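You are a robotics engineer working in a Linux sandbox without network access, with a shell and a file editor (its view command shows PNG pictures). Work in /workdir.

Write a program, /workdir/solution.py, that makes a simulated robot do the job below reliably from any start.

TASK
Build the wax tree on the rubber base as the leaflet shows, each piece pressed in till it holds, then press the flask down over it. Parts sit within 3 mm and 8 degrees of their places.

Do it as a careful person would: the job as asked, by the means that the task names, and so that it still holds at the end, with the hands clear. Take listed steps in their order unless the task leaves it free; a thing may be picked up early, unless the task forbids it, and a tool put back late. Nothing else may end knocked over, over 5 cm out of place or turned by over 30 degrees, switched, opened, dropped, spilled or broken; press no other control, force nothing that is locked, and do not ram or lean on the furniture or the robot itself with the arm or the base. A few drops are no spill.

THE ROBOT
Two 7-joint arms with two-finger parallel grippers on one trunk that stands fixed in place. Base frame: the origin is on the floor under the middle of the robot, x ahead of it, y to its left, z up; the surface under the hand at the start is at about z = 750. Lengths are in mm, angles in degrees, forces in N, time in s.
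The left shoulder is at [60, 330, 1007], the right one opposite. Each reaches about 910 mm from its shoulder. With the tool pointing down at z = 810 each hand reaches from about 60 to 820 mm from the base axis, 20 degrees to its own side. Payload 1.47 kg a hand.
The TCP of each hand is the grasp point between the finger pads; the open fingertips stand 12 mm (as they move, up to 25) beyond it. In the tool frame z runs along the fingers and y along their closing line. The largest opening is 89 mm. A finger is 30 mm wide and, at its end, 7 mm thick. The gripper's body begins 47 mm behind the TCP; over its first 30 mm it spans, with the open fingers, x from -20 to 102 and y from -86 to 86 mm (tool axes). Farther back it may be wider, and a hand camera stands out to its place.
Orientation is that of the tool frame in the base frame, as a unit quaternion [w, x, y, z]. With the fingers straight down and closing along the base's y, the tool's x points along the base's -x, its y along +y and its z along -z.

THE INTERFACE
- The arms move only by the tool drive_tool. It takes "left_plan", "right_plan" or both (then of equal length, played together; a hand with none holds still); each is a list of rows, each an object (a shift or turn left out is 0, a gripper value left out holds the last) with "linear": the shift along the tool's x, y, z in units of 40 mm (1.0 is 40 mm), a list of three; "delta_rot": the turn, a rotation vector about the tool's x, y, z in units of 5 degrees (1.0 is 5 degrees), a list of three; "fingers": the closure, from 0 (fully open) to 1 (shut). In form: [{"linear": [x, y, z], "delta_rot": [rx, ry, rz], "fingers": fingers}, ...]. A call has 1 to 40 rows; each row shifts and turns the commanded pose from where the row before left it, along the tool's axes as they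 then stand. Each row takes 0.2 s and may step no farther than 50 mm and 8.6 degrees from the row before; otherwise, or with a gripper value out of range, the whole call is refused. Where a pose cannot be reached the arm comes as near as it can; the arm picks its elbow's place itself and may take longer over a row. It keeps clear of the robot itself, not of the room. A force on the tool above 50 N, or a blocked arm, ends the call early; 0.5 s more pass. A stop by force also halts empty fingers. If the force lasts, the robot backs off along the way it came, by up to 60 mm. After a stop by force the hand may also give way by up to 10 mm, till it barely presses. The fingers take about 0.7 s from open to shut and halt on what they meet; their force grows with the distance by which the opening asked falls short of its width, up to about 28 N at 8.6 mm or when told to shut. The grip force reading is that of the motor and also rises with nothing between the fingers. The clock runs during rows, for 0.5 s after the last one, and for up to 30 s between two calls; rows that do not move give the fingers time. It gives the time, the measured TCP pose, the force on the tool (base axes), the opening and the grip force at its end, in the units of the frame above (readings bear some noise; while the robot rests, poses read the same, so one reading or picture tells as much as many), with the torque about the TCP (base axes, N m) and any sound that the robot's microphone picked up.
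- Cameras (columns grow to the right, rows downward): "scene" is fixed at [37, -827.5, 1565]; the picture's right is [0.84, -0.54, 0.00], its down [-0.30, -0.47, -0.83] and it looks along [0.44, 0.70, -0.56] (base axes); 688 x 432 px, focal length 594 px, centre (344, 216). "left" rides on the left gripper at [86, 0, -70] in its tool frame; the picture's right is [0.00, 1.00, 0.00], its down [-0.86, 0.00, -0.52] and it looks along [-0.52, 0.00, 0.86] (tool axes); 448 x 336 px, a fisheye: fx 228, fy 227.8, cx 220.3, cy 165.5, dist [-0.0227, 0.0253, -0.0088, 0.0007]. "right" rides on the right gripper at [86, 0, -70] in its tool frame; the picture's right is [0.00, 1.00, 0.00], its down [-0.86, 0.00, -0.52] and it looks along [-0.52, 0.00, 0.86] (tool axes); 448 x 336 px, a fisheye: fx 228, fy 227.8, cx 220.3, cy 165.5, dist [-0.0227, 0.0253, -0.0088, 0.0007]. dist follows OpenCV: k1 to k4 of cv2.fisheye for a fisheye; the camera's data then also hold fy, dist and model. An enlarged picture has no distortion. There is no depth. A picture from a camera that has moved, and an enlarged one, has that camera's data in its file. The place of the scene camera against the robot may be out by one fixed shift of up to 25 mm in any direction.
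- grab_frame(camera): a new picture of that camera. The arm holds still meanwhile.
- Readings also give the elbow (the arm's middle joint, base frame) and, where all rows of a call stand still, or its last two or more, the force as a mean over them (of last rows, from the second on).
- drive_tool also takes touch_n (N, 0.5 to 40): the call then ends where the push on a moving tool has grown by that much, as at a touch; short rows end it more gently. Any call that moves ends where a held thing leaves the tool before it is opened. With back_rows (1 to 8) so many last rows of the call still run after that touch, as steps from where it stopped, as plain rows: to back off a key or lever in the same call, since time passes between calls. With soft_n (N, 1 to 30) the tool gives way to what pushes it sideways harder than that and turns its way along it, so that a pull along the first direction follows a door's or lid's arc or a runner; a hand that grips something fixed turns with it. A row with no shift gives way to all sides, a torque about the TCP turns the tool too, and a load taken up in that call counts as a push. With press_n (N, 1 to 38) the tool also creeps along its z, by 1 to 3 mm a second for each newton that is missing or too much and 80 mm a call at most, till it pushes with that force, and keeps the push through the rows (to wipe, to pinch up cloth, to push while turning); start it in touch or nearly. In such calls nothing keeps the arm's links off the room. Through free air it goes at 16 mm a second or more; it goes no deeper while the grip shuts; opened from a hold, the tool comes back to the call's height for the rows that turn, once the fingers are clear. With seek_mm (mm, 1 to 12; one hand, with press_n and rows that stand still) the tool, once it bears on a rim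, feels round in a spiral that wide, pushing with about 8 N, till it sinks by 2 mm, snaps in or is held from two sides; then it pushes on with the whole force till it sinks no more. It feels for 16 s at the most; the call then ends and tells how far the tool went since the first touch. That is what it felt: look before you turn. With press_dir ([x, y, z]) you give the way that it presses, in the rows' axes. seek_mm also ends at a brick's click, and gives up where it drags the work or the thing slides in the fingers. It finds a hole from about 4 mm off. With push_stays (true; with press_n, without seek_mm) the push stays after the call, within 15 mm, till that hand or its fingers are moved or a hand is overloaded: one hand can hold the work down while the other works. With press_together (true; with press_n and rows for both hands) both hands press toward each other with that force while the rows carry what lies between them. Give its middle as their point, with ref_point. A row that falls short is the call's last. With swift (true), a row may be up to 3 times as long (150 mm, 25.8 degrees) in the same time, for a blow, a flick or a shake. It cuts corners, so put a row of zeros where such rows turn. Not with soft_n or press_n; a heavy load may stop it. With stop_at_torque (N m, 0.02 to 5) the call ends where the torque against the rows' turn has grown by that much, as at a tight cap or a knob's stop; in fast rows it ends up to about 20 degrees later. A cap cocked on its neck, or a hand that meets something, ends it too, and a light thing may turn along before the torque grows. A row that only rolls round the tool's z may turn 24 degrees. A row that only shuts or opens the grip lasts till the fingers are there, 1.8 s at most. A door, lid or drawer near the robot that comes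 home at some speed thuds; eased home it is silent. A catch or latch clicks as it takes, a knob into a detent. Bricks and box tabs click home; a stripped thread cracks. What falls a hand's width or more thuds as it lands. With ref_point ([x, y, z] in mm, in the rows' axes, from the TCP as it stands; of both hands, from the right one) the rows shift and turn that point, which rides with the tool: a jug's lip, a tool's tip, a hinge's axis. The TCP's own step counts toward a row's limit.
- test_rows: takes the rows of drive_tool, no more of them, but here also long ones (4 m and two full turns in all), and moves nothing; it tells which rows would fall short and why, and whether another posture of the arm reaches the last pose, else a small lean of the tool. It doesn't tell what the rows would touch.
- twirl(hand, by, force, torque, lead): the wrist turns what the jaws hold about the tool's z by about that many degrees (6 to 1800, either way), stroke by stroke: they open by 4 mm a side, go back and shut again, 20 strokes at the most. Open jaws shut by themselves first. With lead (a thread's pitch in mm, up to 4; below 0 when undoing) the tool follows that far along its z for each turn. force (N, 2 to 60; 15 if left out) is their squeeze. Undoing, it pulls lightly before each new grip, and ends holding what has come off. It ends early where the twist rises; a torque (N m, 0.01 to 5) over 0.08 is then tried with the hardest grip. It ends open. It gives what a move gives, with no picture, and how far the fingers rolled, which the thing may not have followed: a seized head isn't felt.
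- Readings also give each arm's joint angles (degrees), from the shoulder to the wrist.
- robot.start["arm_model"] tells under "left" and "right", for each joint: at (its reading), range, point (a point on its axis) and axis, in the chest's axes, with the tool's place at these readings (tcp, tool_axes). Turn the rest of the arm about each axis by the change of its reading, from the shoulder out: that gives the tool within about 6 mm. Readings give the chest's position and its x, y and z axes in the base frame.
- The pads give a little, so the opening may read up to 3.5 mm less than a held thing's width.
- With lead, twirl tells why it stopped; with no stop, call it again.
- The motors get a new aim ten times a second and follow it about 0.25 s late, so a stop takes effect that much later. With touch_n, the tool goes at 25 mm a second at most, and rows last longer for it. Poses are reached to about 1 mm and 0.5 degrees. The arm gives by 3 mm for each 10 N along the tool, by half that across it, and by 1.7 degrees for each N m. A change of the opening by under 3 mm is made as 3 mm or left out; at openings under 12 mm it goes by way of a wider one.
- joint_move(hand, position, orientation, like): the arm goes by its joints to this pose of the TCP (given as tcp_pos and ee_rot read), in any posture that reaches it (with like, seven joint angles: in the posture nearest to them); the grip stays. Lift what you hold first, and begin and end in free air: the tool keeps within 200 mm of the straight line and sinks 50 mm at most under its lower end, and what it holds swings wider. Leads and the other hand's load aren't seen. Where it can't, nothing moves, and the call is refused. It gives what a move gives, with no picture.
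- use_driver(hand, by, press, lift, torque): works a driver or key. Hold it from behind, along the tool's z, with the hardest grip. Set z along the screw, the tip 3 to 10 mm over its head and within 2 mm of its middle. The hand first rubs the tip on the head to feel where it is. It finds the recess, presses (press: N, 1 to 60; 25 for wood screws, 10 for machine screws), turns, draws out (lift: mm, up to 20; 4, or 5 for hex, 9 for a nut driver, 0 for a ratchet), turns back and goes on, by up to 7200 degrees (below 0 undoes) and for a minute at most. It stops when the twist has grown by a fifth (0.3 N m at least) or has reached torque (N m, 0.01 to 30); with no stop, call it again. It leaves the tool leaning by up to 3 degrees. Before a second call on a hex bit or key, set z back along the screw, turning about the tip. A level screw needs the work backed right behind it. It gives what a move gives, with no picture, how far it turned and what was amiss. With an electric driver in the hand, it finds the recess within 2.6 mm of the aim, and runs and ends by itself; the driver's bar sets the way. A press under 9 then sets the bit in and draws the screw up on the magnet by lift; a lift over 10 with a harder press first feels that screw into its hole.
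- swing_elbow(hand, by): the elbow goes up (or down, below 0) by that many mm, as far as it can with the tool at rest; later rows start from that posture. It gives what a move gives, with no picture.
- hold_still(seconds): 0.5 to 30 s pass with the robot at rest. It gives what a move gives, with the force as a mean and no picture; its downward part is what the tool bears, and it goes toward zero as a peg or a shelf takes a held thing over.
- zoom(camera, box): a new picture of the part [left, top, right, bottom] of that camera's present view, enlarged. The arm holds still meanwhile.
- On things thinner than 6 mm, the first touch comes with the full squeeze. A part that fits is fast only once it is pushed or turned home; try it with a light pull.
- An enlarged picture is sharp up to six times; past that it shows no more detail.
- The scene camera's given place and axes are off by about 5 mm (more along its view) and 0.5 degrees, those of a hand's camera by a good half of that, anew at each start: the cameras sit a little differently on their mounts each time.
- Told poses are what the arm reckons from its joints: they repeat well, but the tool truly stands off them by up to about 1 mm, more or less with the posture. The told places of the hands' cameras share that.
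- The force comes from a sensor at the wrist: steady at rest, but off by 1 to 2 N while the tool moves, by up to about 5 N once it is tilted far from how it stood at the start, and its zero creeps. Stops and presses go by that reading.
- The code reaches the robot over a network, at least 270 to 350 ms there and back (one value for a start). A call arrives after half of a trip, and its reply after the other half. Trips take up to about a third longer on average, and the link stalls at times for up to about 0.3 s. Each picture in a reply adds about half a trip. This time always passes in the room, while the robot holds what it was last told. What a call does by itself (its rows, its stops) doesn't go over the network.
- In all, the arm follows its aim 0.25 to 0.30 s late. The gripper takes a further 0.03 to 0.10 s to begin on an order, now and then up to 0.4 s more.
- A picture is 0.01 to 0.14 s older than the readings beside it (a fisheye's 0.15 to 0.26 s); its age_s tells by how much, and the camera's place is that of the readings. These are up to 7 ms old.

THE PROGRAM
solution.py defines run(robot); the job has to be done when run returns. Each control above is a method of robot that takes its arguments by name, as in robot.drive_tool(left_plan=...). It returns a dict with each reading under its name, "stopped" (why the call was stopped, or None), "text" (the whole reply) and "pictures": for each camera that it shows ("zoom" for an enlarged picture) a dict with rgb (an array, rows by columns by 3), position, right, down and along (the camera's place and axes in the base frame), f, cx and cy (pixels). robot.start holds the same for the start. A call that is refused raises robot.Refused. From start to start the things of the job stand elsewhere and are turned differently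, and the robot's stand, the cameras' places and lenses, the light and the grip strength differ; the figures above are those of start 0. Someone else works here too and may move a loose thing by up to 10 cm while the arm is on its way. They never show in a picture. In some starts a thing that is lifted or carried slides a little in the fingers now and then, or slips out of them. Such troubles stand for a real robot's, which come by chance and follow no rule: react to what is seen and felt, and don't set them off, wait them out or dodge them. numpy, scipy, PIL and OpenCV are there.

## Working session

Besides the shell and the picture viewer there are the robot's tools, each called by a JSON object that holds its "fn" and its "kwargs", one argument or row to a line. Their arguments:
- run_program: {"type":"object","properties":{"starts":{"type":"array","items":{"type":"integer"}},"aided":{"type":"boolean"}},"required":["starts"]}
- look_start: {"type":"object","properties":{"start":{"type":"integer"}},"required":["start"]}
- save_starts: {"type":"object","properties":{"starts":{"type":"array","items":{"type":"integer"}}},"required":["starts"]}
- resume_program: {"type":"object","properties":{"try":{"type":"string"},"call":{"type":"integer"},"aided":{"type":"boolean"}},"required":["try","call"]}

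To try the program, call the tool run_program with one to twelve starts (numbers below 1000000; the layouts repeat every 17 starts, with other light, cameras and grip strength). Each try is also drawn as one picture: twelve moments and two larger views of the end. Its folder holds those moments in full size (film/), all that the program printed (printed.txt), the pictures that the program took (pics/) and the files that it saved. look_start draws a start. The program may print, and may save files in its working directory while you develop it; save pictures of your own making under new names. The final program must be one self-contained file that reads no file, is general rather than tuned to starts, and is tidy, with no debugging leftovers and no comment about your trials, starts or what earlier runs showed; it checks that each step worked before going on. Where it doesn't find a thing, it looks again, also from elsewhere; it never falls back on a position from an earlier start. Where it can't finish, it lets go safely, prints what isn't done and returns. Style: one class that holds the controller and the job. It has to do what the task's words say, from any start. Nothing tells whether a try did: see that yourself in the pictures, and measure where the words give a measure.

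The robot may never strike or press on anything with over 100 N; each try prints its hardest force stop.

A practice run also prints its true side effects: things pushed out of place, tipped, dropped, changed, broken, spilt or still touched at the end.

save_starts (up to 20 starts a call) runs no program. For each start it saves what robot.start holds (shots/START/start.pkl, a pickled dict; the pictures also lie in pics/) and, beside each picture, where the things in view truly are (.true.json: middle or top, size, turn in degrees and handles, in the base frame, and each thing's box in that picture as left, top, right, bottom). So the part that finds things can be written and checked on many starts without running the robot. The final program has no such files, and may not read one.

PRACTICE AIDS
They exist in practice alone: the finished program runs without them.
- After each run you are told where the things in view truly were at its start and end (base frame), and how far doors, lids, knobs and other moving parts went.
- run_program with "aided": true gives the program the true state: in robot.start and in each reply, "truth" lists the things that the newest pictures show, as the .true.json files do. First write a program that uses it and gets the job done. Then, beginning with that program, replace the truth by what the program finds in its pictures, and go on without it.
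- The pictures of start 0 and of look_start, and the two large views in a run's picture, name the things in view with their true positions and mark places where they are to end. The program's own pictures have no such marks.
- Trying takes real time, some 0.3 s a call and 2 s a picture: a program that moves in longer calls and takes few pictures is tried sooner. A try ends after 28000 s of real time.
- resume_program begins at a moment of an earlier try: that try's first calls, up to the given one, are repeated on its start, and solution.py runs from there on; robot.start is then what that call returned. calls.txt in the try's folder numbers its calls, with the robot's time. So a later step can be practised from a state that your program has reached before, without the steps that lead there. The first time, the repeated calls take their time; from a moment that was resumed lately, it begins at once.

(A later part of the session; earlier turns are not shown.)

```bash
cd /workdir && cat src/c_vision2.py src/d_grasp.py
```

```text
# ---------------------------------------------------------------- finding things

# How each kind of thing can lie: its tilt, the height of what it rests on, and its roll.
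RESTING = {'stem': [(90, 0, 0)], 'signet': [(85, 0, 0), (68, 0, 90)], 'dome': [(82, 0, 0), (68, 0, 90)],
           'band': [(0, 5, 0), (88, 0, 0), (68, 0, 90)],
           'red tier': [(0, 0, 0), (0, BOARD_HEIGHT, 0), (-110, 0, 0)],
           'yellow tier': [(0, 0, 0), (0, BOARD_HEIGHT, 0), (-114, 0, 0)]}


def pixel_grid(view, spacing=1):
    rows, columns = np.mgrid[:view.size[0]:spacing, :view.size[1]:spacing]
    return np.dstack([columns, rows]) + (spacing - 1) / 2


def screen_off(view, screens):
    """Adds screens to a view, and notes which of its pixels are still free of them."""
    view.screens = view.screens + screens
    spots = at_height(view, pixel_grid(view, 4), TABLE + 10)
    hidden = screened(view, spots.reshape(-1, 3)).reshape(spots.shape[:2])
    view.free = cv2.resize(np.uint8(hidden), view.size[::-1], interpolation=cv2.INTER_NEAREST) == 0


def middle(thing):
    return apply(thing.pose, thing.shape.middle)


def laid(kind, spot, yaw, tilt, support=0, roll=0):
    """The pose of a thing that rests with its middle over a spot."""
    pose = turn(Z, yaw) @ turn(Y, tilt) @ turn(Z, roll)
    shape = SHAPES[kind]
    return shift([*(spot - apply(pose, shape.middle))[:2], TABLE + support - apply(pose, shape.points)[:, 2].min()]) @ pose


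def thing_at(kind, pose, doubt):
    showing = sunk(SHAPES[kind], PEG_DEPTH) if kind == 'band' and pose[2, 2] > 0.7 else SHAPES[kind]
    return Record(kind=kind, shape=SHAPES[kind], score=0.0, seat=None, **vars(body([(showing, np.eye(4))], pose, doubt)))


def patches(view, colour):
    """The patches of a colour that have the size of a part, as masks."""
    scale = project(view, at_height(view, np.array(view.size[::-1]) / 2, TABLE))[1] / view.f
    share = likeness(view, colour) * view.free
    coloured = share > {'blue': 0.15, 'yellow': 0.2}.get(colour, 0.4)
    gap = 12 if colour == 'yellow' else 4
    count, labels = cv2.connectedComponents(cv2.dilate(np.uint8(coloured), np.ones((int(gap / scale) + 1,) * 2)))
    masks = (coloured & (labels == label) for label in range(1, count))
    return [mask for mask in masks if 25 < mask.sum() * scale ** 2 < 3000 and share[mask].max() > 0.6
            and mask[2:-2, 2:-2].sum() == mask.sum()]


def recognise(view, colour, patch):
    """The thing of that colour whose silhouette best explains a patch of the picture, with its score."""
    def centre(mask):
        moments = cv2.moments(np.uint8(mask), True)
        return np.array([moments['m10'], moments['m01']]) / max(moments['m00'], 1)

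    def overlap(mask):
        return np.count_nonzero(mask & patch) / np.count_nonzero((mask & view.free) | patch)

    seen, things = centre(patch), []
    for kind, way in ((kind, way) for kind in RESTING if SHAPES[kind].colour == colour for way in RESTING[kind]):
        shape, guesses = SHAPES[kind], []
        height = apply(laid(kind, np.zeros(3), 0, *way), shape.middle)[2]
        spot = at_height(view, seen, height)
        for yaw in np.arange(0, 360 if way[0] else shape.period, 15):
            pose = laid(kind, spot, yaw, *way)
            mask, slide = paint(view, [(shape, pose)])[0] > 0, 0
            for _ in range(3):
                step = np.int32(np.round(seen - centre(mask & view.free)))
                mask, slide = np.roll(mask, step, axis=(1, 0)), slide + step
            guesses.append((overlap(mask), shift(at_height(view, seen + slide, height) - spot) @ pose))
        lean = 15 if 'tier' in kind else 4
        for share, pose in sorted(guesses, key=lambda guess: -guess[0])[:3]:
            thing = thing_at(kind, pose, (5, 5, lean / 3, lean, lean, 15))
            if share > 0.2:
                fit([thing], [view], (5, 4, 3, 2, 1.2))
                thing.score = overlap(paint(view, [(shape, thing.pose)])[0] > 0) * (0.5 + 0.5 * thing.match)
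            things.append(thing)
    return max(things, key=lambda thing: thing.score)


def edge_field(view):
    """For each pixel how much darker it is than its surroundings, and its edge's strength along a doubled angle."""
    tone = np.dstack([np.log(view.light + 20), 4 * view.hue])
    across, down = (cv2.Sobel(tone, cv2.CV_32F, *order, scale=1 / 8) for order in ((1, 0), (0, 1)))
    strength = (across ** 2 + down ** 2).sum(axis=2) + 0.02 ** 2
    dark = np.clip(cv2.GaussianBlur(tone[..., 0], (0, 0), view.f / 40) - tone[..., 0], -0.1, 0.3) / 0.2
    field = np.dstack([dark, (across ** 2 - down ** 2).sum(axis=2) / strength, 2 * (across * down).sum(axis=2) / strength])
    return np.float32(field * view.free[..., None])


def flask_scores(view, field, poses):
    """How well each pose of the flask fits: by the edges along its rims and sides, and by its rows of holes."""
    eye = np.einsum('nij,ni->nj', poses[:, :3, :3], view.pose[:3, 3] - poses[:, :3, 3])
    bearing = np.arctan2(eye[:, 1], eye[:, 0])[:, None]
    spread = np.arccos(FLASK_RADIUS / np.maximum(np.hypot(eye[:, 0], eye[:, 1]), FLASK_RADIUS))[:, None]

    def pixels(angle, height, radius=FLASK_RADIUS):
        local = np.stack(np.broadcast_arrays(radius * np.cos(angle), radius * np.sin(angle), height), axis=-1)
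        return project(view, local @ poses[:, :3, :3].transpose(0, 2, 1) + poses[:, None, :3, 3])[0]

    def values(places):
        return sample(field, places) * in_picture(view, places)[..., None]

    def edge(line, shown=1):
        way = np.diff(line, axis=1) @ np.array([1, 1j])
        along = values((line[:, 1:] + line[:, :-1]) / 2)[..., 1:] @ np.array([1, -1j]) * np.exp(2j * np.angle(way))
        return -np.mean(shown * along.real, axis=1)

    near = bearing + spread * np.linspace(-0.95, 0.95, 30)
    far = bearing + np.pi + (np.pi - spread) * np.linspace(-0.95, 0.95, 40)
    facing = sum(edge(pixels(bearing + side * spread, np.linspace(0, FLASK_LENGTH, 25))) for side in (1, -1))
    inside = 0
    for end, band, beyond in ((0, FLASK_BAND, -eye[:, 2:]), (FLASK_LENGTH, FLASK_LENGTH - FLASK_BAND, eye[:, 2:] - FLASK_LENGTH)):
        facing += edge(pixels(near, end)) + 0.5 * edge(pixels(near, band))
        inside += edge(pixels(far, end), beyond > 0)
        crossing = FLASK_LENGTH * (eye[:, :2] @ [1, 1j])[:, None] + beyond * FLASK_BORE * np.exp(1j * far[:, 1:])
        through = (beyond > 0) & (np.abs(crossing) < FLASK_BORE * (FLASK_LENGTH + beyond))
        if through.any():
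            inside += edge(pixels(far, FLASK_LENGTH - end, FLASK_BORE), through)
    round_about = bearing + 0.7 * spread * np.linspace(-1, 1, 30)
    dark = sum(values(pixels(round_about, FLASK_LENGTH / 2 + row * FLASK_HOLE_PITCH))[..., 0] for row in range(-2, 3))
    holes = np.abs(np.mean((dark - dark.mean(axis=1, keepdims=True)) * np.exp(1j * FLASK_HOLES * round_about), axis=1))
    outside = np.minimum(spread[:, 0], 1) ** 4
    return (outside * facing + inside) / (2 + 3 * outside), outside * holes / 2


def fit_flask(view, field, pose, doubt, about=None, by_holes=True):
    """Narrows a cloud of poses, spread by doubt about a frame or the flask's middle, down to the one that fits best."""
    doubt = np.add(doubt, 1e-4)
    random, mean, spread = np.random.default_rng(0), np.zeros(6), np.diag(doubt ** 2)
    centre = apply(pose, SHAPES['flask'].middle)
    about = shift(centre) if about is None else about
    axes, pivot, scale = about[:3, :3], about[:3, 3], project(view, centre)[1] / view.f
    for count in (1200, 600, *[300] * 6):
        changes = random.multivariate_normal(mean, spread, count)
        spins = Rotation.from_rotvec(changes[:, 3:] @ axes.T, degrees=True).as_matrix()
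        poses = np.tile(pose, (len(changes), 1, 1))
        poses[:, :3, :3], poses[:, :3, 3] = spins @ pose[:3, :3], pivot + changes[:, :3] @ axes.T + spins @ (pose[:3, 3] - pivot)
        blurred = cv2.GaussianBlur(field, (0, 0), np.clip(0.15 * np.sqrt(np.trace(spread)) / scale, 1, 6))
        edges, holes = flask_scores(view, blurred, poses)
        best = np.argsort(0.002 * np.sum((changes / doubt) ** 2, axis=1) - edges - by_holes * holes)[:18]
        spread, mean = np.cov(changes[best].T) + 0.1 * spread, changes[best].mean(axis=0)
    flask = thing_at('flask', poses[best[0]], doubt)
    flask.match, flask.score = edges[best[0]], edges[best[0]] * holes[best[0]] ** 0.25
    return flask


def find_flask(view):
    """The flask: lying where grey specks are thickest in the picture, or standing where it fits best."""
    field = edge_field(view)
    scale = (view.pose[2, 3] - TABLE - 70) / view.f
    spots = at_height(view, pixel_grid(view), TABLE + FLASK_LENGTH / 2)
    over_table = np.all((spots > MAP[0, 0] + 100 * X) & (spots < MAP[-1, -1] + 100 * Z), axis=2)
    smooth = cv2.GaussianBlur(field[..., 0], (0, 0), 2.5 / scale)
    bends = [cv2.Sobel(smooth, cv2.CV_32F, *order) for order in ((2, 0), (0, 2), (1, 1))]
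    specks = np.maximum(-(bends[0] + bends[1]) - np.hypot(bends[0] - bends[1], 2 * bends[2]), 0)
    specks = cv2.GaussianBlur(specks * cv2.erode(likeness(view, 'grey'), np.ones((5, 5))), (0, 0), 25 / scale) * over_table
    spot = spots.reshape(-1, 3)[specks.argmax()]
    spot = spot + 25 * unit(spot - view.pose[:3, 3])
    best = max((fit_flask(view, field, laid('flask', spot, yaw, 90), (10, 10, 0, 0, 0, 10)) for yaw in range(0, 180, 30)),
               key=lambda flask: flask.score)
    flasks = [fit_flask(view, field, best.pose @ shift(row * FLASK_HOLE_PITCH * Z), best.doubt / 3) for row in (-1, 0, 1)]
    standing = np.array([shift([x, y, TABLE]) for x, y, _ in [spot, *spots[::6, ::6][over_table[::6, ::6]]]])
    edges, holes = flask_scores(view, cv2.GaussianBlur(field, (0, 0), 2.5), standing)
    for _ in range(4):
        pose = standing[np.argmax(edges * holes ** 0.25)]
        edges[np.linalg.norm((standing - pose)[:, :3, 3], axis=1) < 30] = 0
        flasks.append(fit_flask(view, field, pose, (6, 6, 0, 0, 0, 0)))
    return max(flasks, key=lambda flask: flask.score)


def brightness_steps(views, spots, way):
    """How much brighter the table plane looks just beyond each spot than just before it."""
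    total, count = 0, 0
    for view in views:
        before, beyond = (project(view, spots + reach * way)[0] for reach in (-4, 5))
        shown = np.prod([in_picture(view, pixels) * sample(np.float32(view.free), pixels) for pixels in (before, beyond)], axis=0)
        total += shown * np.clip(np.log((sample(view.light, beyond) + 5) / (sample(view.light, before) + 5)), -0.3, 0.3)
        count += shown
    return total / np.maximum(count, 1)


def find_leaflet(views):
    """The pose of the middle of the leaflet's lower edge, x pointing into it; None where it doesn't show."""
    best, found = 0.08, None
    depths, sides = np.arange(520, 1000, 3.0), np.arange(-500, 800, 5.0)
    for yaw in range(-30, 31, 2):
        spots = apply(turn(Z, yaw), np.dstack(np.broadcast_arrays(depths[:, None], sides, TABLE)))
        steps = cv2.blur(np.float32(brightness_steps(views, spots, turn(Z, yaw)[:3, 0])), (int(LEAFLET_WIDTH / 5), 1),
                         borderType=cv2.BORDER_CONSTANT)
        if steps.max() > best:
            best, found = steps.max(), shift(spots.reshape(-1, 3)[steps.argmax()]) @ turn(Z, yaw)
    return found


def find_wall(views):
    """The y of the table's left edge, where the wall stands, or of as much of the table as shows."""
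    sides = np.arange(440, 640, 2.0)
    spots = np.dstack(np.broadcast_arrays(np.arange(500, 880, 5.0), sides[:, None], TABLE))
    steps = np.percentile(brightness_steps(views, spots, Y), 25, axis=1)
    return sides[steps.argmax()] - 4 if steps.max() > 0.08 else sides[-1]


MAP_CELL = 3.0
MAP = np.dstack(np.broadcast_arrays(np.arange(200, 950, MAP_CELL)[:, None], np.arange(-450, 680, MAP_CELL), TABLE + BOARD_HEIGHT))


def find_base(view):
    """The base, where a black disc of its size shows best on the table."""
    pixels = project(view, MAP)[0]
    shown = in_picture(view, pixels) * sample(np.float32(view.free), pixels)
    black = shown * sample(likeness(view, 'black'), pixels)
    radius = MAP_CELL * np.hypot(*np.mgrid[-24:25, -24:25])
    inside, around = (np.float32(zone / zone.sum()) for zone in (radius < 50, (radius > 58) & (radius < 72)))
    disc = cv2.filter2D(black, -1, inside) - cv2.filter2D(black + 0.7 * (1 - shown), -1, around)
    base = thing_at('base', shift(MAP.reshape(-1, 3)[disc.argmax()] - BOARD_HEIGHT * Z), (5, 5, 0.3, 0.1, 0.1, 0))
    fit([base], [view], (8, 5, 3, 2, 1.2))
    base.score = disc.max() * base.match
    return base


def wood_in(view):
    """For each cell of the map how much a board shows there, and whether the cell is in view."""
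    top, foot = project(view, MAP)[0], project(view, MAP - BOARD_HEIGHT * Z)[0]
    shown = in_picture(view, top) * in_picture(view, foot) * sample(np.float32(view.free), top) > 0.9
    return shown * np.minimum(sample(likeness(view, 'wood'), top), sample(likeness(view, 'wood'), foot)), shown


def board_cells(wood):
    """The cells of the map that the boards cover, filled in where things stand on them."""
    solid_wood = cv2.morphologyEx(np.uint8(wood > 0.35), cv2.MORPH_OPEN, np.ones((5, 5)))
    cells = np.zeros(wood.shape, np.uint8)
    for contour in cv2.findContours(solid_wood, cv2.RETR_EXTERNAL, cv2.CHAIN_APPROX_SIMPLE)[0]:
        if cv2.contourArea(contour) * MAP_CELL ** 2 > 1500:
            cv2.fillConvexPoly(cells, cv2.convexHull(contour), 1)
    return cells > 0


# ---------------------------------------------------------------- grasps

RINGS = ('band', 'signet', 'dome')
# The thickness by which a standing ring is held, and the heights on it that the fingertips may have.
FACES = {'band': (5.4, (21, 24, 27)), 'signet': (9.9, (25, 28)), 'dome': (12.0, (24, 27))}
# A lying ring may lean to one side, and slips under a fingertip that is farther than this from the table.
LOW_SIDES = {'signet': 0.7, 'dome': 1.4}


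def lowest(thing):
    return apply(thing.pose, thing.shape.points)[:, 2].min()


def stands(thing):
    return abs(thing.pose[2, 2]) > 0.7


def on_edge(ring):
    return abs(ring.pose[2, 0]) < 0.5


def release_opening(width):
    return max(width + 4, LEAST_OPENING)


def room_merit(room):
    return 3 * np.sqrt(np.clip(room, 0, 4))


def grasp_record(tool, spot, width, merit, spare=7.0, rests=False):
    """A grasp: the fingers come with so much to spare, and rest on what the thing lies on or not."""
    return Record(tool=tool, spot=spot, width=width, opening=max(width + spare, LEAST_OPENING), merit=merit, rests=rests)


def low_grasps(thing, height, width, rolls, pitches, offsets, spare=7.0):
    """Grasps of a lying thing at a height on its axis, with the fingertips beside it on the table.

    At no roll the camera is over the thing's upper end; a pitch above zero takes the camera down.
    """
    found, spot = [], apply(thing.pose, height * Z)
    rise = spot[2] - lowest(thing)
    for roll, pitch, across in itertools.product(rolls, pitches, offsets):
        forward = apply(turn(Z, roll), unit(thing.pose[:3, 2] * [1, 1, 0]))
        sine, cosine = np.sin(np.radians(pitch)), np.cos(np.radians(pitch))
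        gap = FINGER_HALF_WIDTH * abs(sine) - across * sine
        if gap < min(rise - 0.8, LOW_SIDES.get(thing.kind, rise)):
            tool = grip_pose(spot, np.cross(forward, Z), -cosine * Z - sine * forward, width, (rise - gap) / cosine, across)
            merit = min(rise - gap, 3) - 0.015 * across ** 2 - 0.04 * abs(wrapped(roll, 180)) - 0.03 * abs(pitch)
            found.append(grasp_record(tool, spot, width, merit, spare, rests=True))
    return found


def top_grasps(thing, width, heights, yaws, pitches, offsets=(0,), spare=5.0):
    """Grasps of a standing thing from above, with the fingertips at one of these heights on it."""
    found = []
    for yaw, height, pitch, across in itertools.product(yaws, heights, pitches, offsets):
        axes = thing.pose @ shift((height + 6) * Z) @ turn(Z, yaw) @ turn(Y, pitch)
        tool = grip_pose(axes[:3, 3], axes[:3, 1], -axes[:3, 2], width, 6, across)
        merit = 5 - 0.1 * abs(pitch) - 0.2 * (height - heights[0]) - 0.03 * across ** 2
        found.append(grasp_record(tool, axes[:3, 3], width, merit, spare))
    return found


def flask_grasps(thing, slants):
    """Grasps of the flask's wall at either end, one finger inside and one outside; a slant is a pitch, a depth and an offset."""
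    found = []
    for end, yaw in itertools.product(thing.pose @ FLASK_ENDS, range(0, 360, 15)):
        place = end @ turn(Z, yaw) @ shift((FLASK_RADIUS - 1.8, 0, 10))
        for side, sign, (pitch, depth, across) in itertools.product((1, -1), (1, -1), slants):
            tool = grip_pose(place[:3, 3], side * place[:3, 0], (place @ turn(X, sign * pitch))[:3, 2], 4, depth, -side * sign * across)
            found.append(grasp_record(tool, place[:3, 3], 4, 4 - 0.1 * pitch + 2 * max(place[2, 0], abs(place[2, 2])), spare=16))
    return found


def grasps(thing):
    """The ways to take a thing so that it can be set upright."""
    if thing.kind == 'flask':
        return flask_grasps(thing, [(0, 12, 0), (15, 12, 0)])
    if thing.kind in RINGS:
        if stands(thing):
            return top_grasps(thing, *FACES[thing.kind], (90, -90), (0, -15, 15, 30), (0, -4, 4, -8, 8))
        rolls = (0, -45, 45) if thing.kind == 'band' else (0, -12, 12, -24, 24)
        return low_grasps(thing, RING_CENTRE, 2 * RING_RADIUS, rolls, (0, 3, 6, 12), (0, -4, 4, -7, 7, 10))
    if stands(thing):
        return top_grasps(thing, 12.7, (19, 22) if thing.kind == 'stem' else (22, 27), range(0, 360, 12), (0, 15, 30), spare=10)
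    if thing.kind == 'stem':
        return low_grasps(thing, 25, 12.6, (0,), (24, 28, 32, 35), (5, 7, 9, 11))
    return low_grasps(thing, 30, 12.6, (0,), (10, 20, 30), (0, 5, 9))


def rough_grasps(thing):
    """More ways to take a thing, good enough to move it to a better place."""
    if thing.kind == 'flask':
        return flask_grasps(thing, [(30, 4, 4.6), (45, 5.7, 10.3)])
    if stands(thing):
        return top_grasps(thing, 20, (20,), (0, 180), (0, 15, 30, 45), (0, -6, 6)) if thing.kind in RINGS else []
    pitches, offsets = (0, 15, 28, -12, -24, -36), (0, -6, 6, -9, 9, -11)
    if thing.kind in RINGS:
        return low_grasps(thing, RING_CENTRE, 2 * RING_RADIUS, range(0, 360, 45 if thing.kind == 'band' else 15), pitches, offsets)
    return low_grasps(thing, 23 if thing.kind == 'stem' else 30, 12.6, (0, 180, -15, 15, 165, 195), pitches, offsets, spare=12)


def end_grasps(thing):
    """Grasps of the lying stem from end to end, to get it out of a tight place."""
    if stands(thing) or thing.kind != 'stem':
        return []
    return low_grasps(thing, 20, 40, (90, -90), (0, 15, 28, -15, -30), (0, -6, 6, -10, 10))


def hooks(thing, way):
    """Tool poses that have a corner of the shut fingers in a lying ring's bore, or behind the lying stem's top, to draw it along a way."""
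    corner, spot, yaws = np.array([-FINGER_HALF_WIDTH, 0, fingertip(0)]), apply(thing.pose, RING_CENTRE * Z), range(0, 360, 10)
    if thing.kind == 'stem':
        spot, yaws = spot + 5 * Z - 4 * unit(way), heading(way) + np.array([0, -10, 10, -20, 20])
    return np.array([shift(spot) @ turn(Z, yaw) @ turn(Y, pitch) @ shift(-corner) for pitch in (225, 235, 244) for yaw in yaws])


def pushers(thing):
    """Tool poses that have the shut fingers' tips, flat side on, at the top of a ring that stands on its edge."""
    place = shift([*apply(thing.pose, RING_CENTRE * Z)[:2], TABLE + 16]) @ turn(Z, heading(thing.pose[:3, 0]))
    return np.array([place @ turn(Z, yaw) @ turn(Y, 180 + pitch) @ shift(-fingertip(0) * Z) for yaw in (90, -90) for pitch in (0, 25, -25)])
```

```bash
cd /workdir && cat src/e1_control.py src/e2_map.py
```

```text
# ---------------------------------------------------------------- the controller and the job

BUILD_ORDER = ['base', 'stem', 'red tier', *['band'] * 5, 'yellow tier', *['signet'] * 5, 'dome', 'flask']
CUPS = [apply(turn(Z, yaw), CUP_CIRCLE * X) + (CUP_HEIGHT - PEG_DEPTH) * Z for yaw in (0, 72, -72, 144, -144)]
# For each part the earlier one that bears it, and its place on that.
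SEATS = [None, (0, 7.5 * Z), (0, 37.5 * Z), *((2, cup) for cup in CUPS), (2, 46.4 * Z), *((8, cup) for cup in CUPS),
         (8, (46.2 - PEG_DEPTH) * Z), (0, 8 * Z)]
# How far each kind of part goes into its seat.
DEPTHS = {'stem': 16.5, 'red tier': 10, 'yellow tier': 10, 'flask': 13, **dict.fromkeys(RINGS, PEG_DEPTH)}
# How far above its seat a part stands before it is pressed in.
LOOSE = 1.2
# How far above a seat's mouth a part is lined up with it.
HOVER = 2.5
# A finger's corner sinks to the table in a thin ring, but only so much below its aim where it would jam.
HOOKING = {'band': 0.5, 'stem': 2}
# How freely a load shifts and turns between the pads, along the tool's axes, by what they have hold of.
PLAY = {'faces': (1, 0.1, 1, 2, 3, 0.3), 'wall': (1, 0.3, 1, 0.7, 2, 1), 'round': (1, 0.3, 1, 3, 3, 3)}
# The opening at which both fingertips stand on the flask's rim.
STRADDLE = 74.0
TREE_HEIGHT = 165.0
CRUISE_HEIGHT = TABLE + 215
LOOK_HEIGHT = TABLE + 320
SURVEY_HEIGHT = TABLE + 330
PARKING = {'left': (330, 370), 'right': (240, -560)}
# Camera places (x, y) and elevations from which the whole table shows.
SURVEY = {'right': [(620, -180, 87), (450, -180, 105)],
          'left': [(620, 90, 87), (450, 90, 105), (450, 360, 105), (620, 360, 87)]}
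SURVEY_OFFSETS = [(0, 0, 0), (45, -70, -30), (-40, 70, -30)]
# Where on the table both hands work with ease.
WORK_SPOT = (500, 100)
DOWNWARD = np.array([turn(Z, yaw) @ turn(X, 180) for yaw in range(0, 360, 45)])
ATTEMPTS = 20
TOUCH = 3.0
SEATING = 5.0
BUMP = 10.0
# The force that takes each kind of part home, and by how much the last push is harder.
PRESSES = {'red tier': 24, 'yellow tier': 24, 'flask': 22, **dict.fromkeys(['stem', *RINGS], 15)}
HARDER = 1.35
# Under a push a cup bends outward by so many degrees.
BEND = 2.0
TREE_MATCH = 0.4
LEAST_EASE = 2.0
LEAST_ROOM = 0.4
LEAST_SCORE = {'black': 0.3, 'red': 0.25, 'yellow': 0.22, 'green': 0.25, 'blue': 0.1, 'pink': 0.25, 'grey': 0.35}


class WaxTreeBuilder:
    """Drives both arms, keeps track of what lies on the table, and does the job."""

    def __init__(self, robot):
        self.robot = robot
        self.hands = [Record(name=name, side=side, arm=read_arm(robot.start, name), lens=robot.start['pictures'][name], mount=np.eye(4),
                             bias=np.zeros(3), balance=np.ones(3), calibrated=False, load=None, station=None)
                      for name, side in (('left', 1), ('right', -1))]
        self.wall = 480.0
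        self.front = 620.0
        self.leaflet = None
        self.wood = np.zeros(MAP.shape[:2])
        self.things = []
        self.tree = None
        self.snags = []
        self.snapped = False
        self.random = np.random.default_rng(0)
        self.read(robot.start)

    # ------------------------------------------------------------ moving

    def other(self, hand):
        return self.hands[hand is self.hands[0]]

    def read(self, reply):
        for hand in self.hands:
            if f'{hand.name}_tcp_pos' in reply:
                rotation = Rotation.from_quat(np.roll(reply[f'{hand.name}_ee_rot'], -1)).as_matrix()
                hand.pose = frame(rotation, reply[f'{hand.name}_tcp_pos'])
                hand.joints = np.array(reply[f'{hand.name}_joint angles'])
                hand.opening = reply[f'{hand.name}_opening']
                hand.force = np.array(reply[f'{hand.name}_contact_force'])
        self.snapped |= 'snap' in str(reply.get('heard'))
        return reply

    def drive(self, hand, rows, **options):
        return self.read(self.robot.drive_tool(**{f'{hand.name}_plan': rows}, **options))

    def glide(self, hand, *targets, step=35.0, **options):
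        """Moves the tool along straight lines; tells whether it went all the way."""
        rows = rows_through([hand.pose, *targets], step) + [{'linear': [0, 0, 0]}]
        return not any(self.drive(hand, rows[first:first + 40], **options)['stopped'] for first in range(0, len(rows), 40))

    def set_opening(self, hand, opening):
        self.drive(hand, [{'fingers': float(np.clip(1 - opening / FULL_OPENING, 0, 1))}])

    def extremes(self, hand, pose):
        """The outermost points of the hand and its load at a tool pose."""
        points = hand_corners(pose[None], hand.opening)[0]
        return np.vstack([points, apply(pose @ hand.load.grip, hand.load.shape.points)]) if hand.load else points

    def gate(self, hand, pose):
        """A pose in free air over the given one, drawn in from the leaflet, the wall and the end of the reach."""
        outward = (pose[:3, 3] - 250 * pose[:3, 2] - hand.arm.points[0]) * [1, 1, 0]
        spot = pose[:3, 3] - unit(outward) * max(np.linalg.norm(outward) - 560, 0)
        spot[2] += max(CRUISE_HEIGHT - self.extremes(hand, pose)[:, 2].min(), 0)
        return frame(pose[:3, :3], np.minimum(spot, [self.front, self.wall - 140, np.inf]))

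    def swing(self, hand, target, joints, splits=3):
        """Goes by the joints to a pose in free air; by halves where the way would dip, stray or is refused."""
        like = solve_arm(hand.arm, target[None], [joints])[0][0]
        path = np.linspace(hand.joints, like, 11)
        tools = arm_chain(hand.arm, path)[2]
        points = np.vstack([self.extremes(hand, tool) for tool in tools])
        if not splits or (points[:, 2].min() > CRUISE_HEIGHT - 30 and np.all(points[:, :2] < [self.front + 110, self.wall - 20])):
            quaternion = np.roll(Rotation.from_matrix(target[:3, :3]).as_quat(), 1)
            try:
                return not self.read(self.robot.joint_move(hand=hand.name, position=target[:3, 3].tolist(),
                                                           orientation=quaternion.tolist(), like=like.tolist()))['stopped']
            except self.robot.Refused:
                if not splits:
                    return False
        return self.swing(hand, self.gate(hand, tools[5]), path[5], splits - 1) and self.swing(hand, target, like, splits - 1)

    def cruise(self, hand, target, joints=None):
        """Goes up and across to the gate of a pose, in the posture that leads down to those joint angles."""
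        if joints is None:
            joints = postures(hand.arm, target[None], self.wall)[0][0]
        leave, hand.station = self.gate(hand, hand.pose), None
        risen = np.abs(difference(hand.pose, leave)).max() < 5 or self.glide(hand, between(hand.pose, leave), leave)
        return risen and self.swing(hand, self.gate(hand, target), joints)

    def come_down(self, hand, target):
        """Goes from its gate to a pose, with care where things may be in the way."""
        if self.extremes(hand, target)[:, 2].min() > TABLE + FLASK_LENGTH + 20:
            return self.glide(hand, between(target, hand.pose), target)
        return self.glide(hand, between(target, hand.pose)) and self.glide(hand, target, touch_n=BUMP)

    def travel(self, hand, target, joints=None):
        return self.cruise(hand, target, joints) and self.come_down(hand, target)

    def lower(self, hand, distance, step=0.7, force=TOUCH):
        """Lowers the hand gently by that far at the most; tells whether it touched something."""
        count = int(np.clip(np.ceil(distance / step), 1, 38))
        rows = [{'linear': (-hand.pose[2, :3] * distance / count / 40).tolist()}] * count
        return bool(self.drive(hand, rows, touch_n=force)['stopped'])

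    def park(self, hand):
        """Takes a hand out of the way, after one that watches it."""
        if self.other(hand).station == 'watching':
            self.park(self.other(hand))
        place = shift((*PARKING[hand.name], CRUISE_HEIGHT + 60)) @ turn(X, 180)
        if hand.station != 'parked' and any(self.travel(hand, place) for _ in range(2)):
            hand.station = 'parked'

    # ------------------------------------------------------------ looking

    def look(self, hand, spot, size):
        """An enlarged picture, so many mm wide, round a spot."""
        lens = hand.lens
        local = apply(inverse(hand.pose @ CAMERA), spot)
        outward = np.radians(angle_between(local, Z)) * local[:2] / (np.linalg.norm(local[:2]) + 1e-9)
        half = np.clip(lens['f'] * np.arctan(size / 2 / np.linalg.norm(local)), 28, 160)
        middle = np.clip([lens['cx'], lens['cy']] + lens['f'] * outward, half, lens['rgb'].shape[1::-1] - half)
        box = np.int32(np.r_[middle - half, middle + half]).tolist()
        picture = self.robot.zoom(camera=hand.name, box=box)['pictures']['zoom']
        axes = Rotation.from_matrix(np.c_[picture['right'], picture['down'], picture['along']]).as_matrix()
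        # A picture's data tell the hand's pose more finely than the readings do, but with a bias against them.
        told = frame(axes, picture['position']) @ inverse(CAMERA)
        hand.bias += 0.4 * ((told - hand.pose)[:3, 3] - hand.bias)
        hand.pose = shift(-hand.bias) @ told
        view = make_view(picture, hand.pose @ CAMERA @ hand.mount, hand.balance)
        view.tool = hand.pose
        screen_off(view, hand_screens(view.tool, hand.opening, 6) + hand_screens(self.other(hand).pose, self.other(hand).opening))
        if hand.load and hand.load.by_faces:
            view.screens += [(view.tool @ turn(Z, yaw), (-40, hand.opening / 2 - 0.7, 0), (40, hand.opening / 2 + 1, 40)) for yaw in (0, 180)]
        return view

    def calibrate(self, hand):
        """Balances the camera's colours on the table, and finds its place on the hand from the fingertips."""
        view = self.look(hand, apply(hand.pose @ CAMERA, 300 * Z), 600)
        spots = at_height(view, pixel_grid(view), TABLE)
        red, blue = np.median(view.hue[(np.abs(spots[..., 0] - 580) < 90) & view.free], axis=0)
        hand.balance = hand.balance / 3 / np.array([red, 1 - red - blue, blue])
        self.set_opening(hand, 20)
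        view = self.look(hand, apply(hand.pose, 12 * Z), 70)
        view.screens, view.doubt, told = [], 3.0, view.pose
        fit([body([(finger_shape(hand.opening), np.eye(4))], view.tool, 0)], [view], (4, 3, 2, 1.2, 0.7, 0.5))
        hand.mount = hand.mount @ inverse(told) @ view.pose
        hand.calibrated = True

    def leaflet_screens(self):
        return [] if self.leaflet is None else [(self.leaflet @ turn(Y, LEAFLET_LEAN), *LEAFLET_BOX)]

    def fixed_screens(self):
        """The leaflet and the tree: what shows there is no loose part."""
        standing = [(shape, self.tree.pose @ pose) for shape, pose in self.tree.parts[1:]] if self.tree else []
        standing += [(thing.shape, thing.pose) for thing in self.things if thing.seat]
        return self.leaflet_screens() + [(pose, shape.points.min(axis=0) - 4, shape.points.max(axis=0) + 4) for shape, pose in standing]

    def sightings(self, view, flask):
        """The loose things that a view shows."""
        screen_off(view, self.fixed_screens())
        wanted = self.wanted()
        colours = {SHAPES[kind].colour for kind in wanted if kind in RESTING}
        seen = [recognise(view, colour, patch) for colour in sorted(colours) for patch in patches(view, colour)]
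        seen += [find_flask(view)] if flask else []
        seen += [find_base(view)] if 'base' in wanted else []
        return [thing for thing in seen if thing.kind in wanted and thing.score > LEAST_SCORE[thing.shape.colour]]

    def wanted(self):
        """The kinds of the parts that are still loose."""
        return BUILD_ORDER[len(self.tree.parts) if self.tree else 0:]

    def sweep(self, offset):
        """Pictures of the whole table."""
        views = []
        for hand in self.hands[::-1]:
            self.park(self.other(hand))
            for x, y, elevation in SURVEY[hand.name]:
                eye = np.minimum(np.add((x, y, SURVEY_HEIGHT), offset), [np.inf, self.wall - 120, np.inf])
                self.travel(hand, gaze_pose(eye, 0, elevation))
                if not hand.calibrated:
                    self.calibrate(hand)
                self.set_opening(hand, FULL_OPENING)
                views.append(self.look(hand, apply(hand.pose @ CAMERA, 300 * Z), 600))
        return views

    def survey(self):
        """Makes the map anew, and looks again from elsewhere while a part is missing from it."""
        views, seen, known = [], [], self.things
        for offset in SURVEY_OFFSETS:
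            latest = self.sweep(offset + self.random.uniform(-20, 20, 3) * bool(known))
            views += latest
            self.leaflet = find_leaflet(views)
            if self.leaflet is not None:
                self.front = apply(self.leaflet, [(0, -LEAFLET_WIDTH / 2, 0), (0, LEAFLET_WIDTH / 2, 0)])[:, 0].min() - 50
            seen += [thing for view in latest for thing in self.sightings(view, flask=True)]
            self.wall = find_wall(views)
            wood, shown = np.sum([wood_in(view) for view in views], axis=0)
            self.wood = wood / np.maximum(shown, 1)
            self.things = [thing for thing in known if thing.seat]
            for thing in sorted(seen, key=lambda thing: -thing.score) + known:
                alike = [other for other in self.things if other.shape.colour == thing.shape.colour]
                if (sum(other.kind == thing.kind for other in alike) < self.wanted().count(thing.kind)
                        and all(np.linalg.norm((middle(other) - middle(thing))[:2]) > 22 for other in alike)):
                    self.things.append(thing)
            if len(self.things) == len(self.wanted()):
                return

    def refresh(self, view, flask):
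        """Renews the part of the map that a view shows."""
        def shown(thing, margin):
            pixels = project(view, apply(thing.pose, thing.shape.skin[::10]))[0]
            return in_picture(view, pixels, margin).all() and sample(np.float32(view.free), pixels).mean() > 0.7

        def outdated(thing):
            if thing.kind == 'flask' or thing.seat:
                return flask and not thing.seat
            return shown(thing, 25) or any(other.shape.colour == thing.shape.colour
                                           and np.linalg.norm(middle(other) - middle(thing)) < 20 for other in seen)

        seen = [thing for thing in self.sightings(view, flask) if shown(thing, 0)]
        self.things = seen + [thing for thing in self.things if not outdated(thing)]
        wood, cells = wood_in(view)
        self.wood[cells] = wood[cells]
        for thing in seen:
            self.settle(thing, view)

    def on_board(self, thing):
        cell = np.clip(np.round((middle(thing) - MAP[0, 0])[:2] / MAP_CELL), 0, np.array(MAP.shape[:2]) - 1)
        return board_cells(self.wood)[tuple(np.int32(cell))]

    def settle(self, thing, view):
        """Slides a thing along the line of sight, if that is steep, till it rests on the table or a board, where it nearly does."""
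        rests = TABLE + (5 if thing.kind == 'band' and thing.pose[2, 2] > 0.7 else BOARD_HEIGHT) * self.on_board(thing)
        if 'tier' in thing.kind:
            rests = TABLE + BOARD_HEIGHT * (lowest(thing) > TABLE + BOARD_HEIGHT / 2)
            if abs(rests - lowest(thing)) > 5 or 5 < angle_between(thing.pose[:3, 2], Z) < 45:
                return
        ray = middle(thing) - view.pose[:3, 3]
        ray = ray if angle_between(ray, -Z) < 65 else Z
        thing.pose = shift(ray * (rests - lowest(thing)) / ray[2]) @ thing.pose

    def best_lookout(self, hand, tools, merit):
        """Of these poses for looking, the best that is in reach and clear of everything, with its joint angles."""
        other = self.other(hand)
        joints, comfort = postures(hand.arm, tools, self.wall)
        (own, radii), (others, _) = arm_balls(hand.arm, joints), arm_balls(other.arm, other.joints[None])
        apart = (np.linalg.norm(own[:, :, None] - others, axis=3) - radii[:, None] - radii).min(axis=(1, 2))
        merit = merit + np.minimum(comfort, 15) + 0.1 * np.minimum(apart, 70) - 0.02 * np.abs(joints - hand.joints).max(axis=1)
        merit[(comfort < 0) | (apart < 20) | (self.room(tools, FULL_OPENING, self.obstacles(), 30) < 25)] = -np.inf
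        return (tools[merit.argmax()], joints[merit.argmax()]) if np.isfinite(merit.max()) else None

    def go_and_look(self, hand, tools, merit):
        lookout = self.best_lookout(hand, tools, merit)
        if not (lookout and self.travel(hand, *lookout)):
            return False
        if not hand.load and hand.opening < FULL_OPENING - 5:
            self.set_opening(hand, FULL_OPENING)
        return True

    def overlook(self, hand, spot, aside=0):
        """Takes the hand's camera to a place over a spot, at least so far aside; tells whether it could."""
        eyes = [(np.array([*spot[:2], LOOK_HEIGHT]) - apply(turn(Z, azimuth), away * X), azimuth)
                for away in (0, 60, 130, 200) if away >= aside for azimuth in range(0, 360, 30)]
        tools = np.array([gaze_pose(eye, azimuth, 90 - angle_between(spot - eye, -Z)) for eye, azimuth in eyes])
        merit = self.random.uniform(0, 8 * self.snags_at(spot), len(eyes)) - 0.05 * np.linalg.norm([eye - spot for eye, _ in eyes], axis=1)
        return self.go_and_look(hand, tools, merit)

    def watch(self, hand, tool):
        """Takes the other hand's camera to where it will see the lower end of this hand's load, with the tool there."""
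        spot, things = apply(tool @ hand.load.grip, 4 * Z), cKDTree(self.obstacles())
        own_sight, tools, merit = unit(spot - (tool @ CAMERA)[:3, 3]), [], []
        for azimuth, elevation in itertools.product(range(0, 360, 15), (22, 32, 42)):
            way = (turn(Z, azimuth) @ turn(Y, elevation))[:3, 0]
            ray = spot - np.arange(4, 200, 3)[:, None] * way
            gap = min(things.query(ray)[0].min(), clearance(tool[None], hand.opening, ray)[0], 6)
            across = np.linalg.norm(np.cross(way, own_sight))
            if gap < 2.5 or across < 0.5:
                continue
            for distance, (aside, steeper) in itertools.product((240, 310, 390), ((0, 0), (0, 15), (-28, 8), (28, 8))):
                tools.append(gaze_pose(spot - distance * way, azimuth + aside + 180, 180 - elevation - steeper))
                merit.append(2 * gap + 10 * across + 15 * abs(way @ tool[:3, 1]) - 0.04 * distance - 0.2 * elevation - 0.1 * abs(aside))
        if tools and self.go_and_look(self.other(hand), np.array(tools), np.array(merit)):
            self.other(hand).station = 'watching'

    def obstacles(self, without=None):
        """Points all over what stands on the table."""
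        clouds = [apply(thing.pose, thing.shape.skin) for thing in self.things if thing is not without]
        boards = board_cells(self.wood)
        rims = boards & ~(cv2.erode(np.uint8(boards), np.ones((3, 3))) > 0)
        clouds += [MAP[boards]] + [MAP[rims] - depth * Z for depth in (4, 8, 12)]
        if self.tree:
            clouds += [apply(self.tree.pose @ pose, shape.skin) for shape, pose in self.tree.parts]
        return np.vstack(clouds)

    def room(self, tools, opening, points, most=6.0):
        """For each tool pose the least distance from the hand to the points, the table, the leaflet and the wall."""
        corners = hand_corners(tools, opening, first=3)
        least = np.minimum(corners[..., 2] - TABLE - 3, self.wall - 15 - corners[..., 1]).min(axis=1)
        if self.leaflet is not None:
            face = apply(inverse(self.leaflet @ turn(Y, LEAFLET_LEAN)), hand_corners(tools, opening))
            margins = np.where(np.arange(face.shape[1]) < face.shape[1] - corners.shape[1], 2, 10)
            least = np.minimum(least, np.maximum(-margins - face[..., 0], np.abs(face[..., 1]) - LEAFLET_WIDTH / 2 - 60).min(axis=1))
        near = np.linalg.norm(points - tools[:, :3, 3].mean(axis=0), axis=1) < 330 + np.ptp(tools[:, :3, 3], axis=0).max()
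        free = least > 0
        least[free] = np.minimum(least[free], clearance(tools[free], opening, points[near], most))
        return least
```

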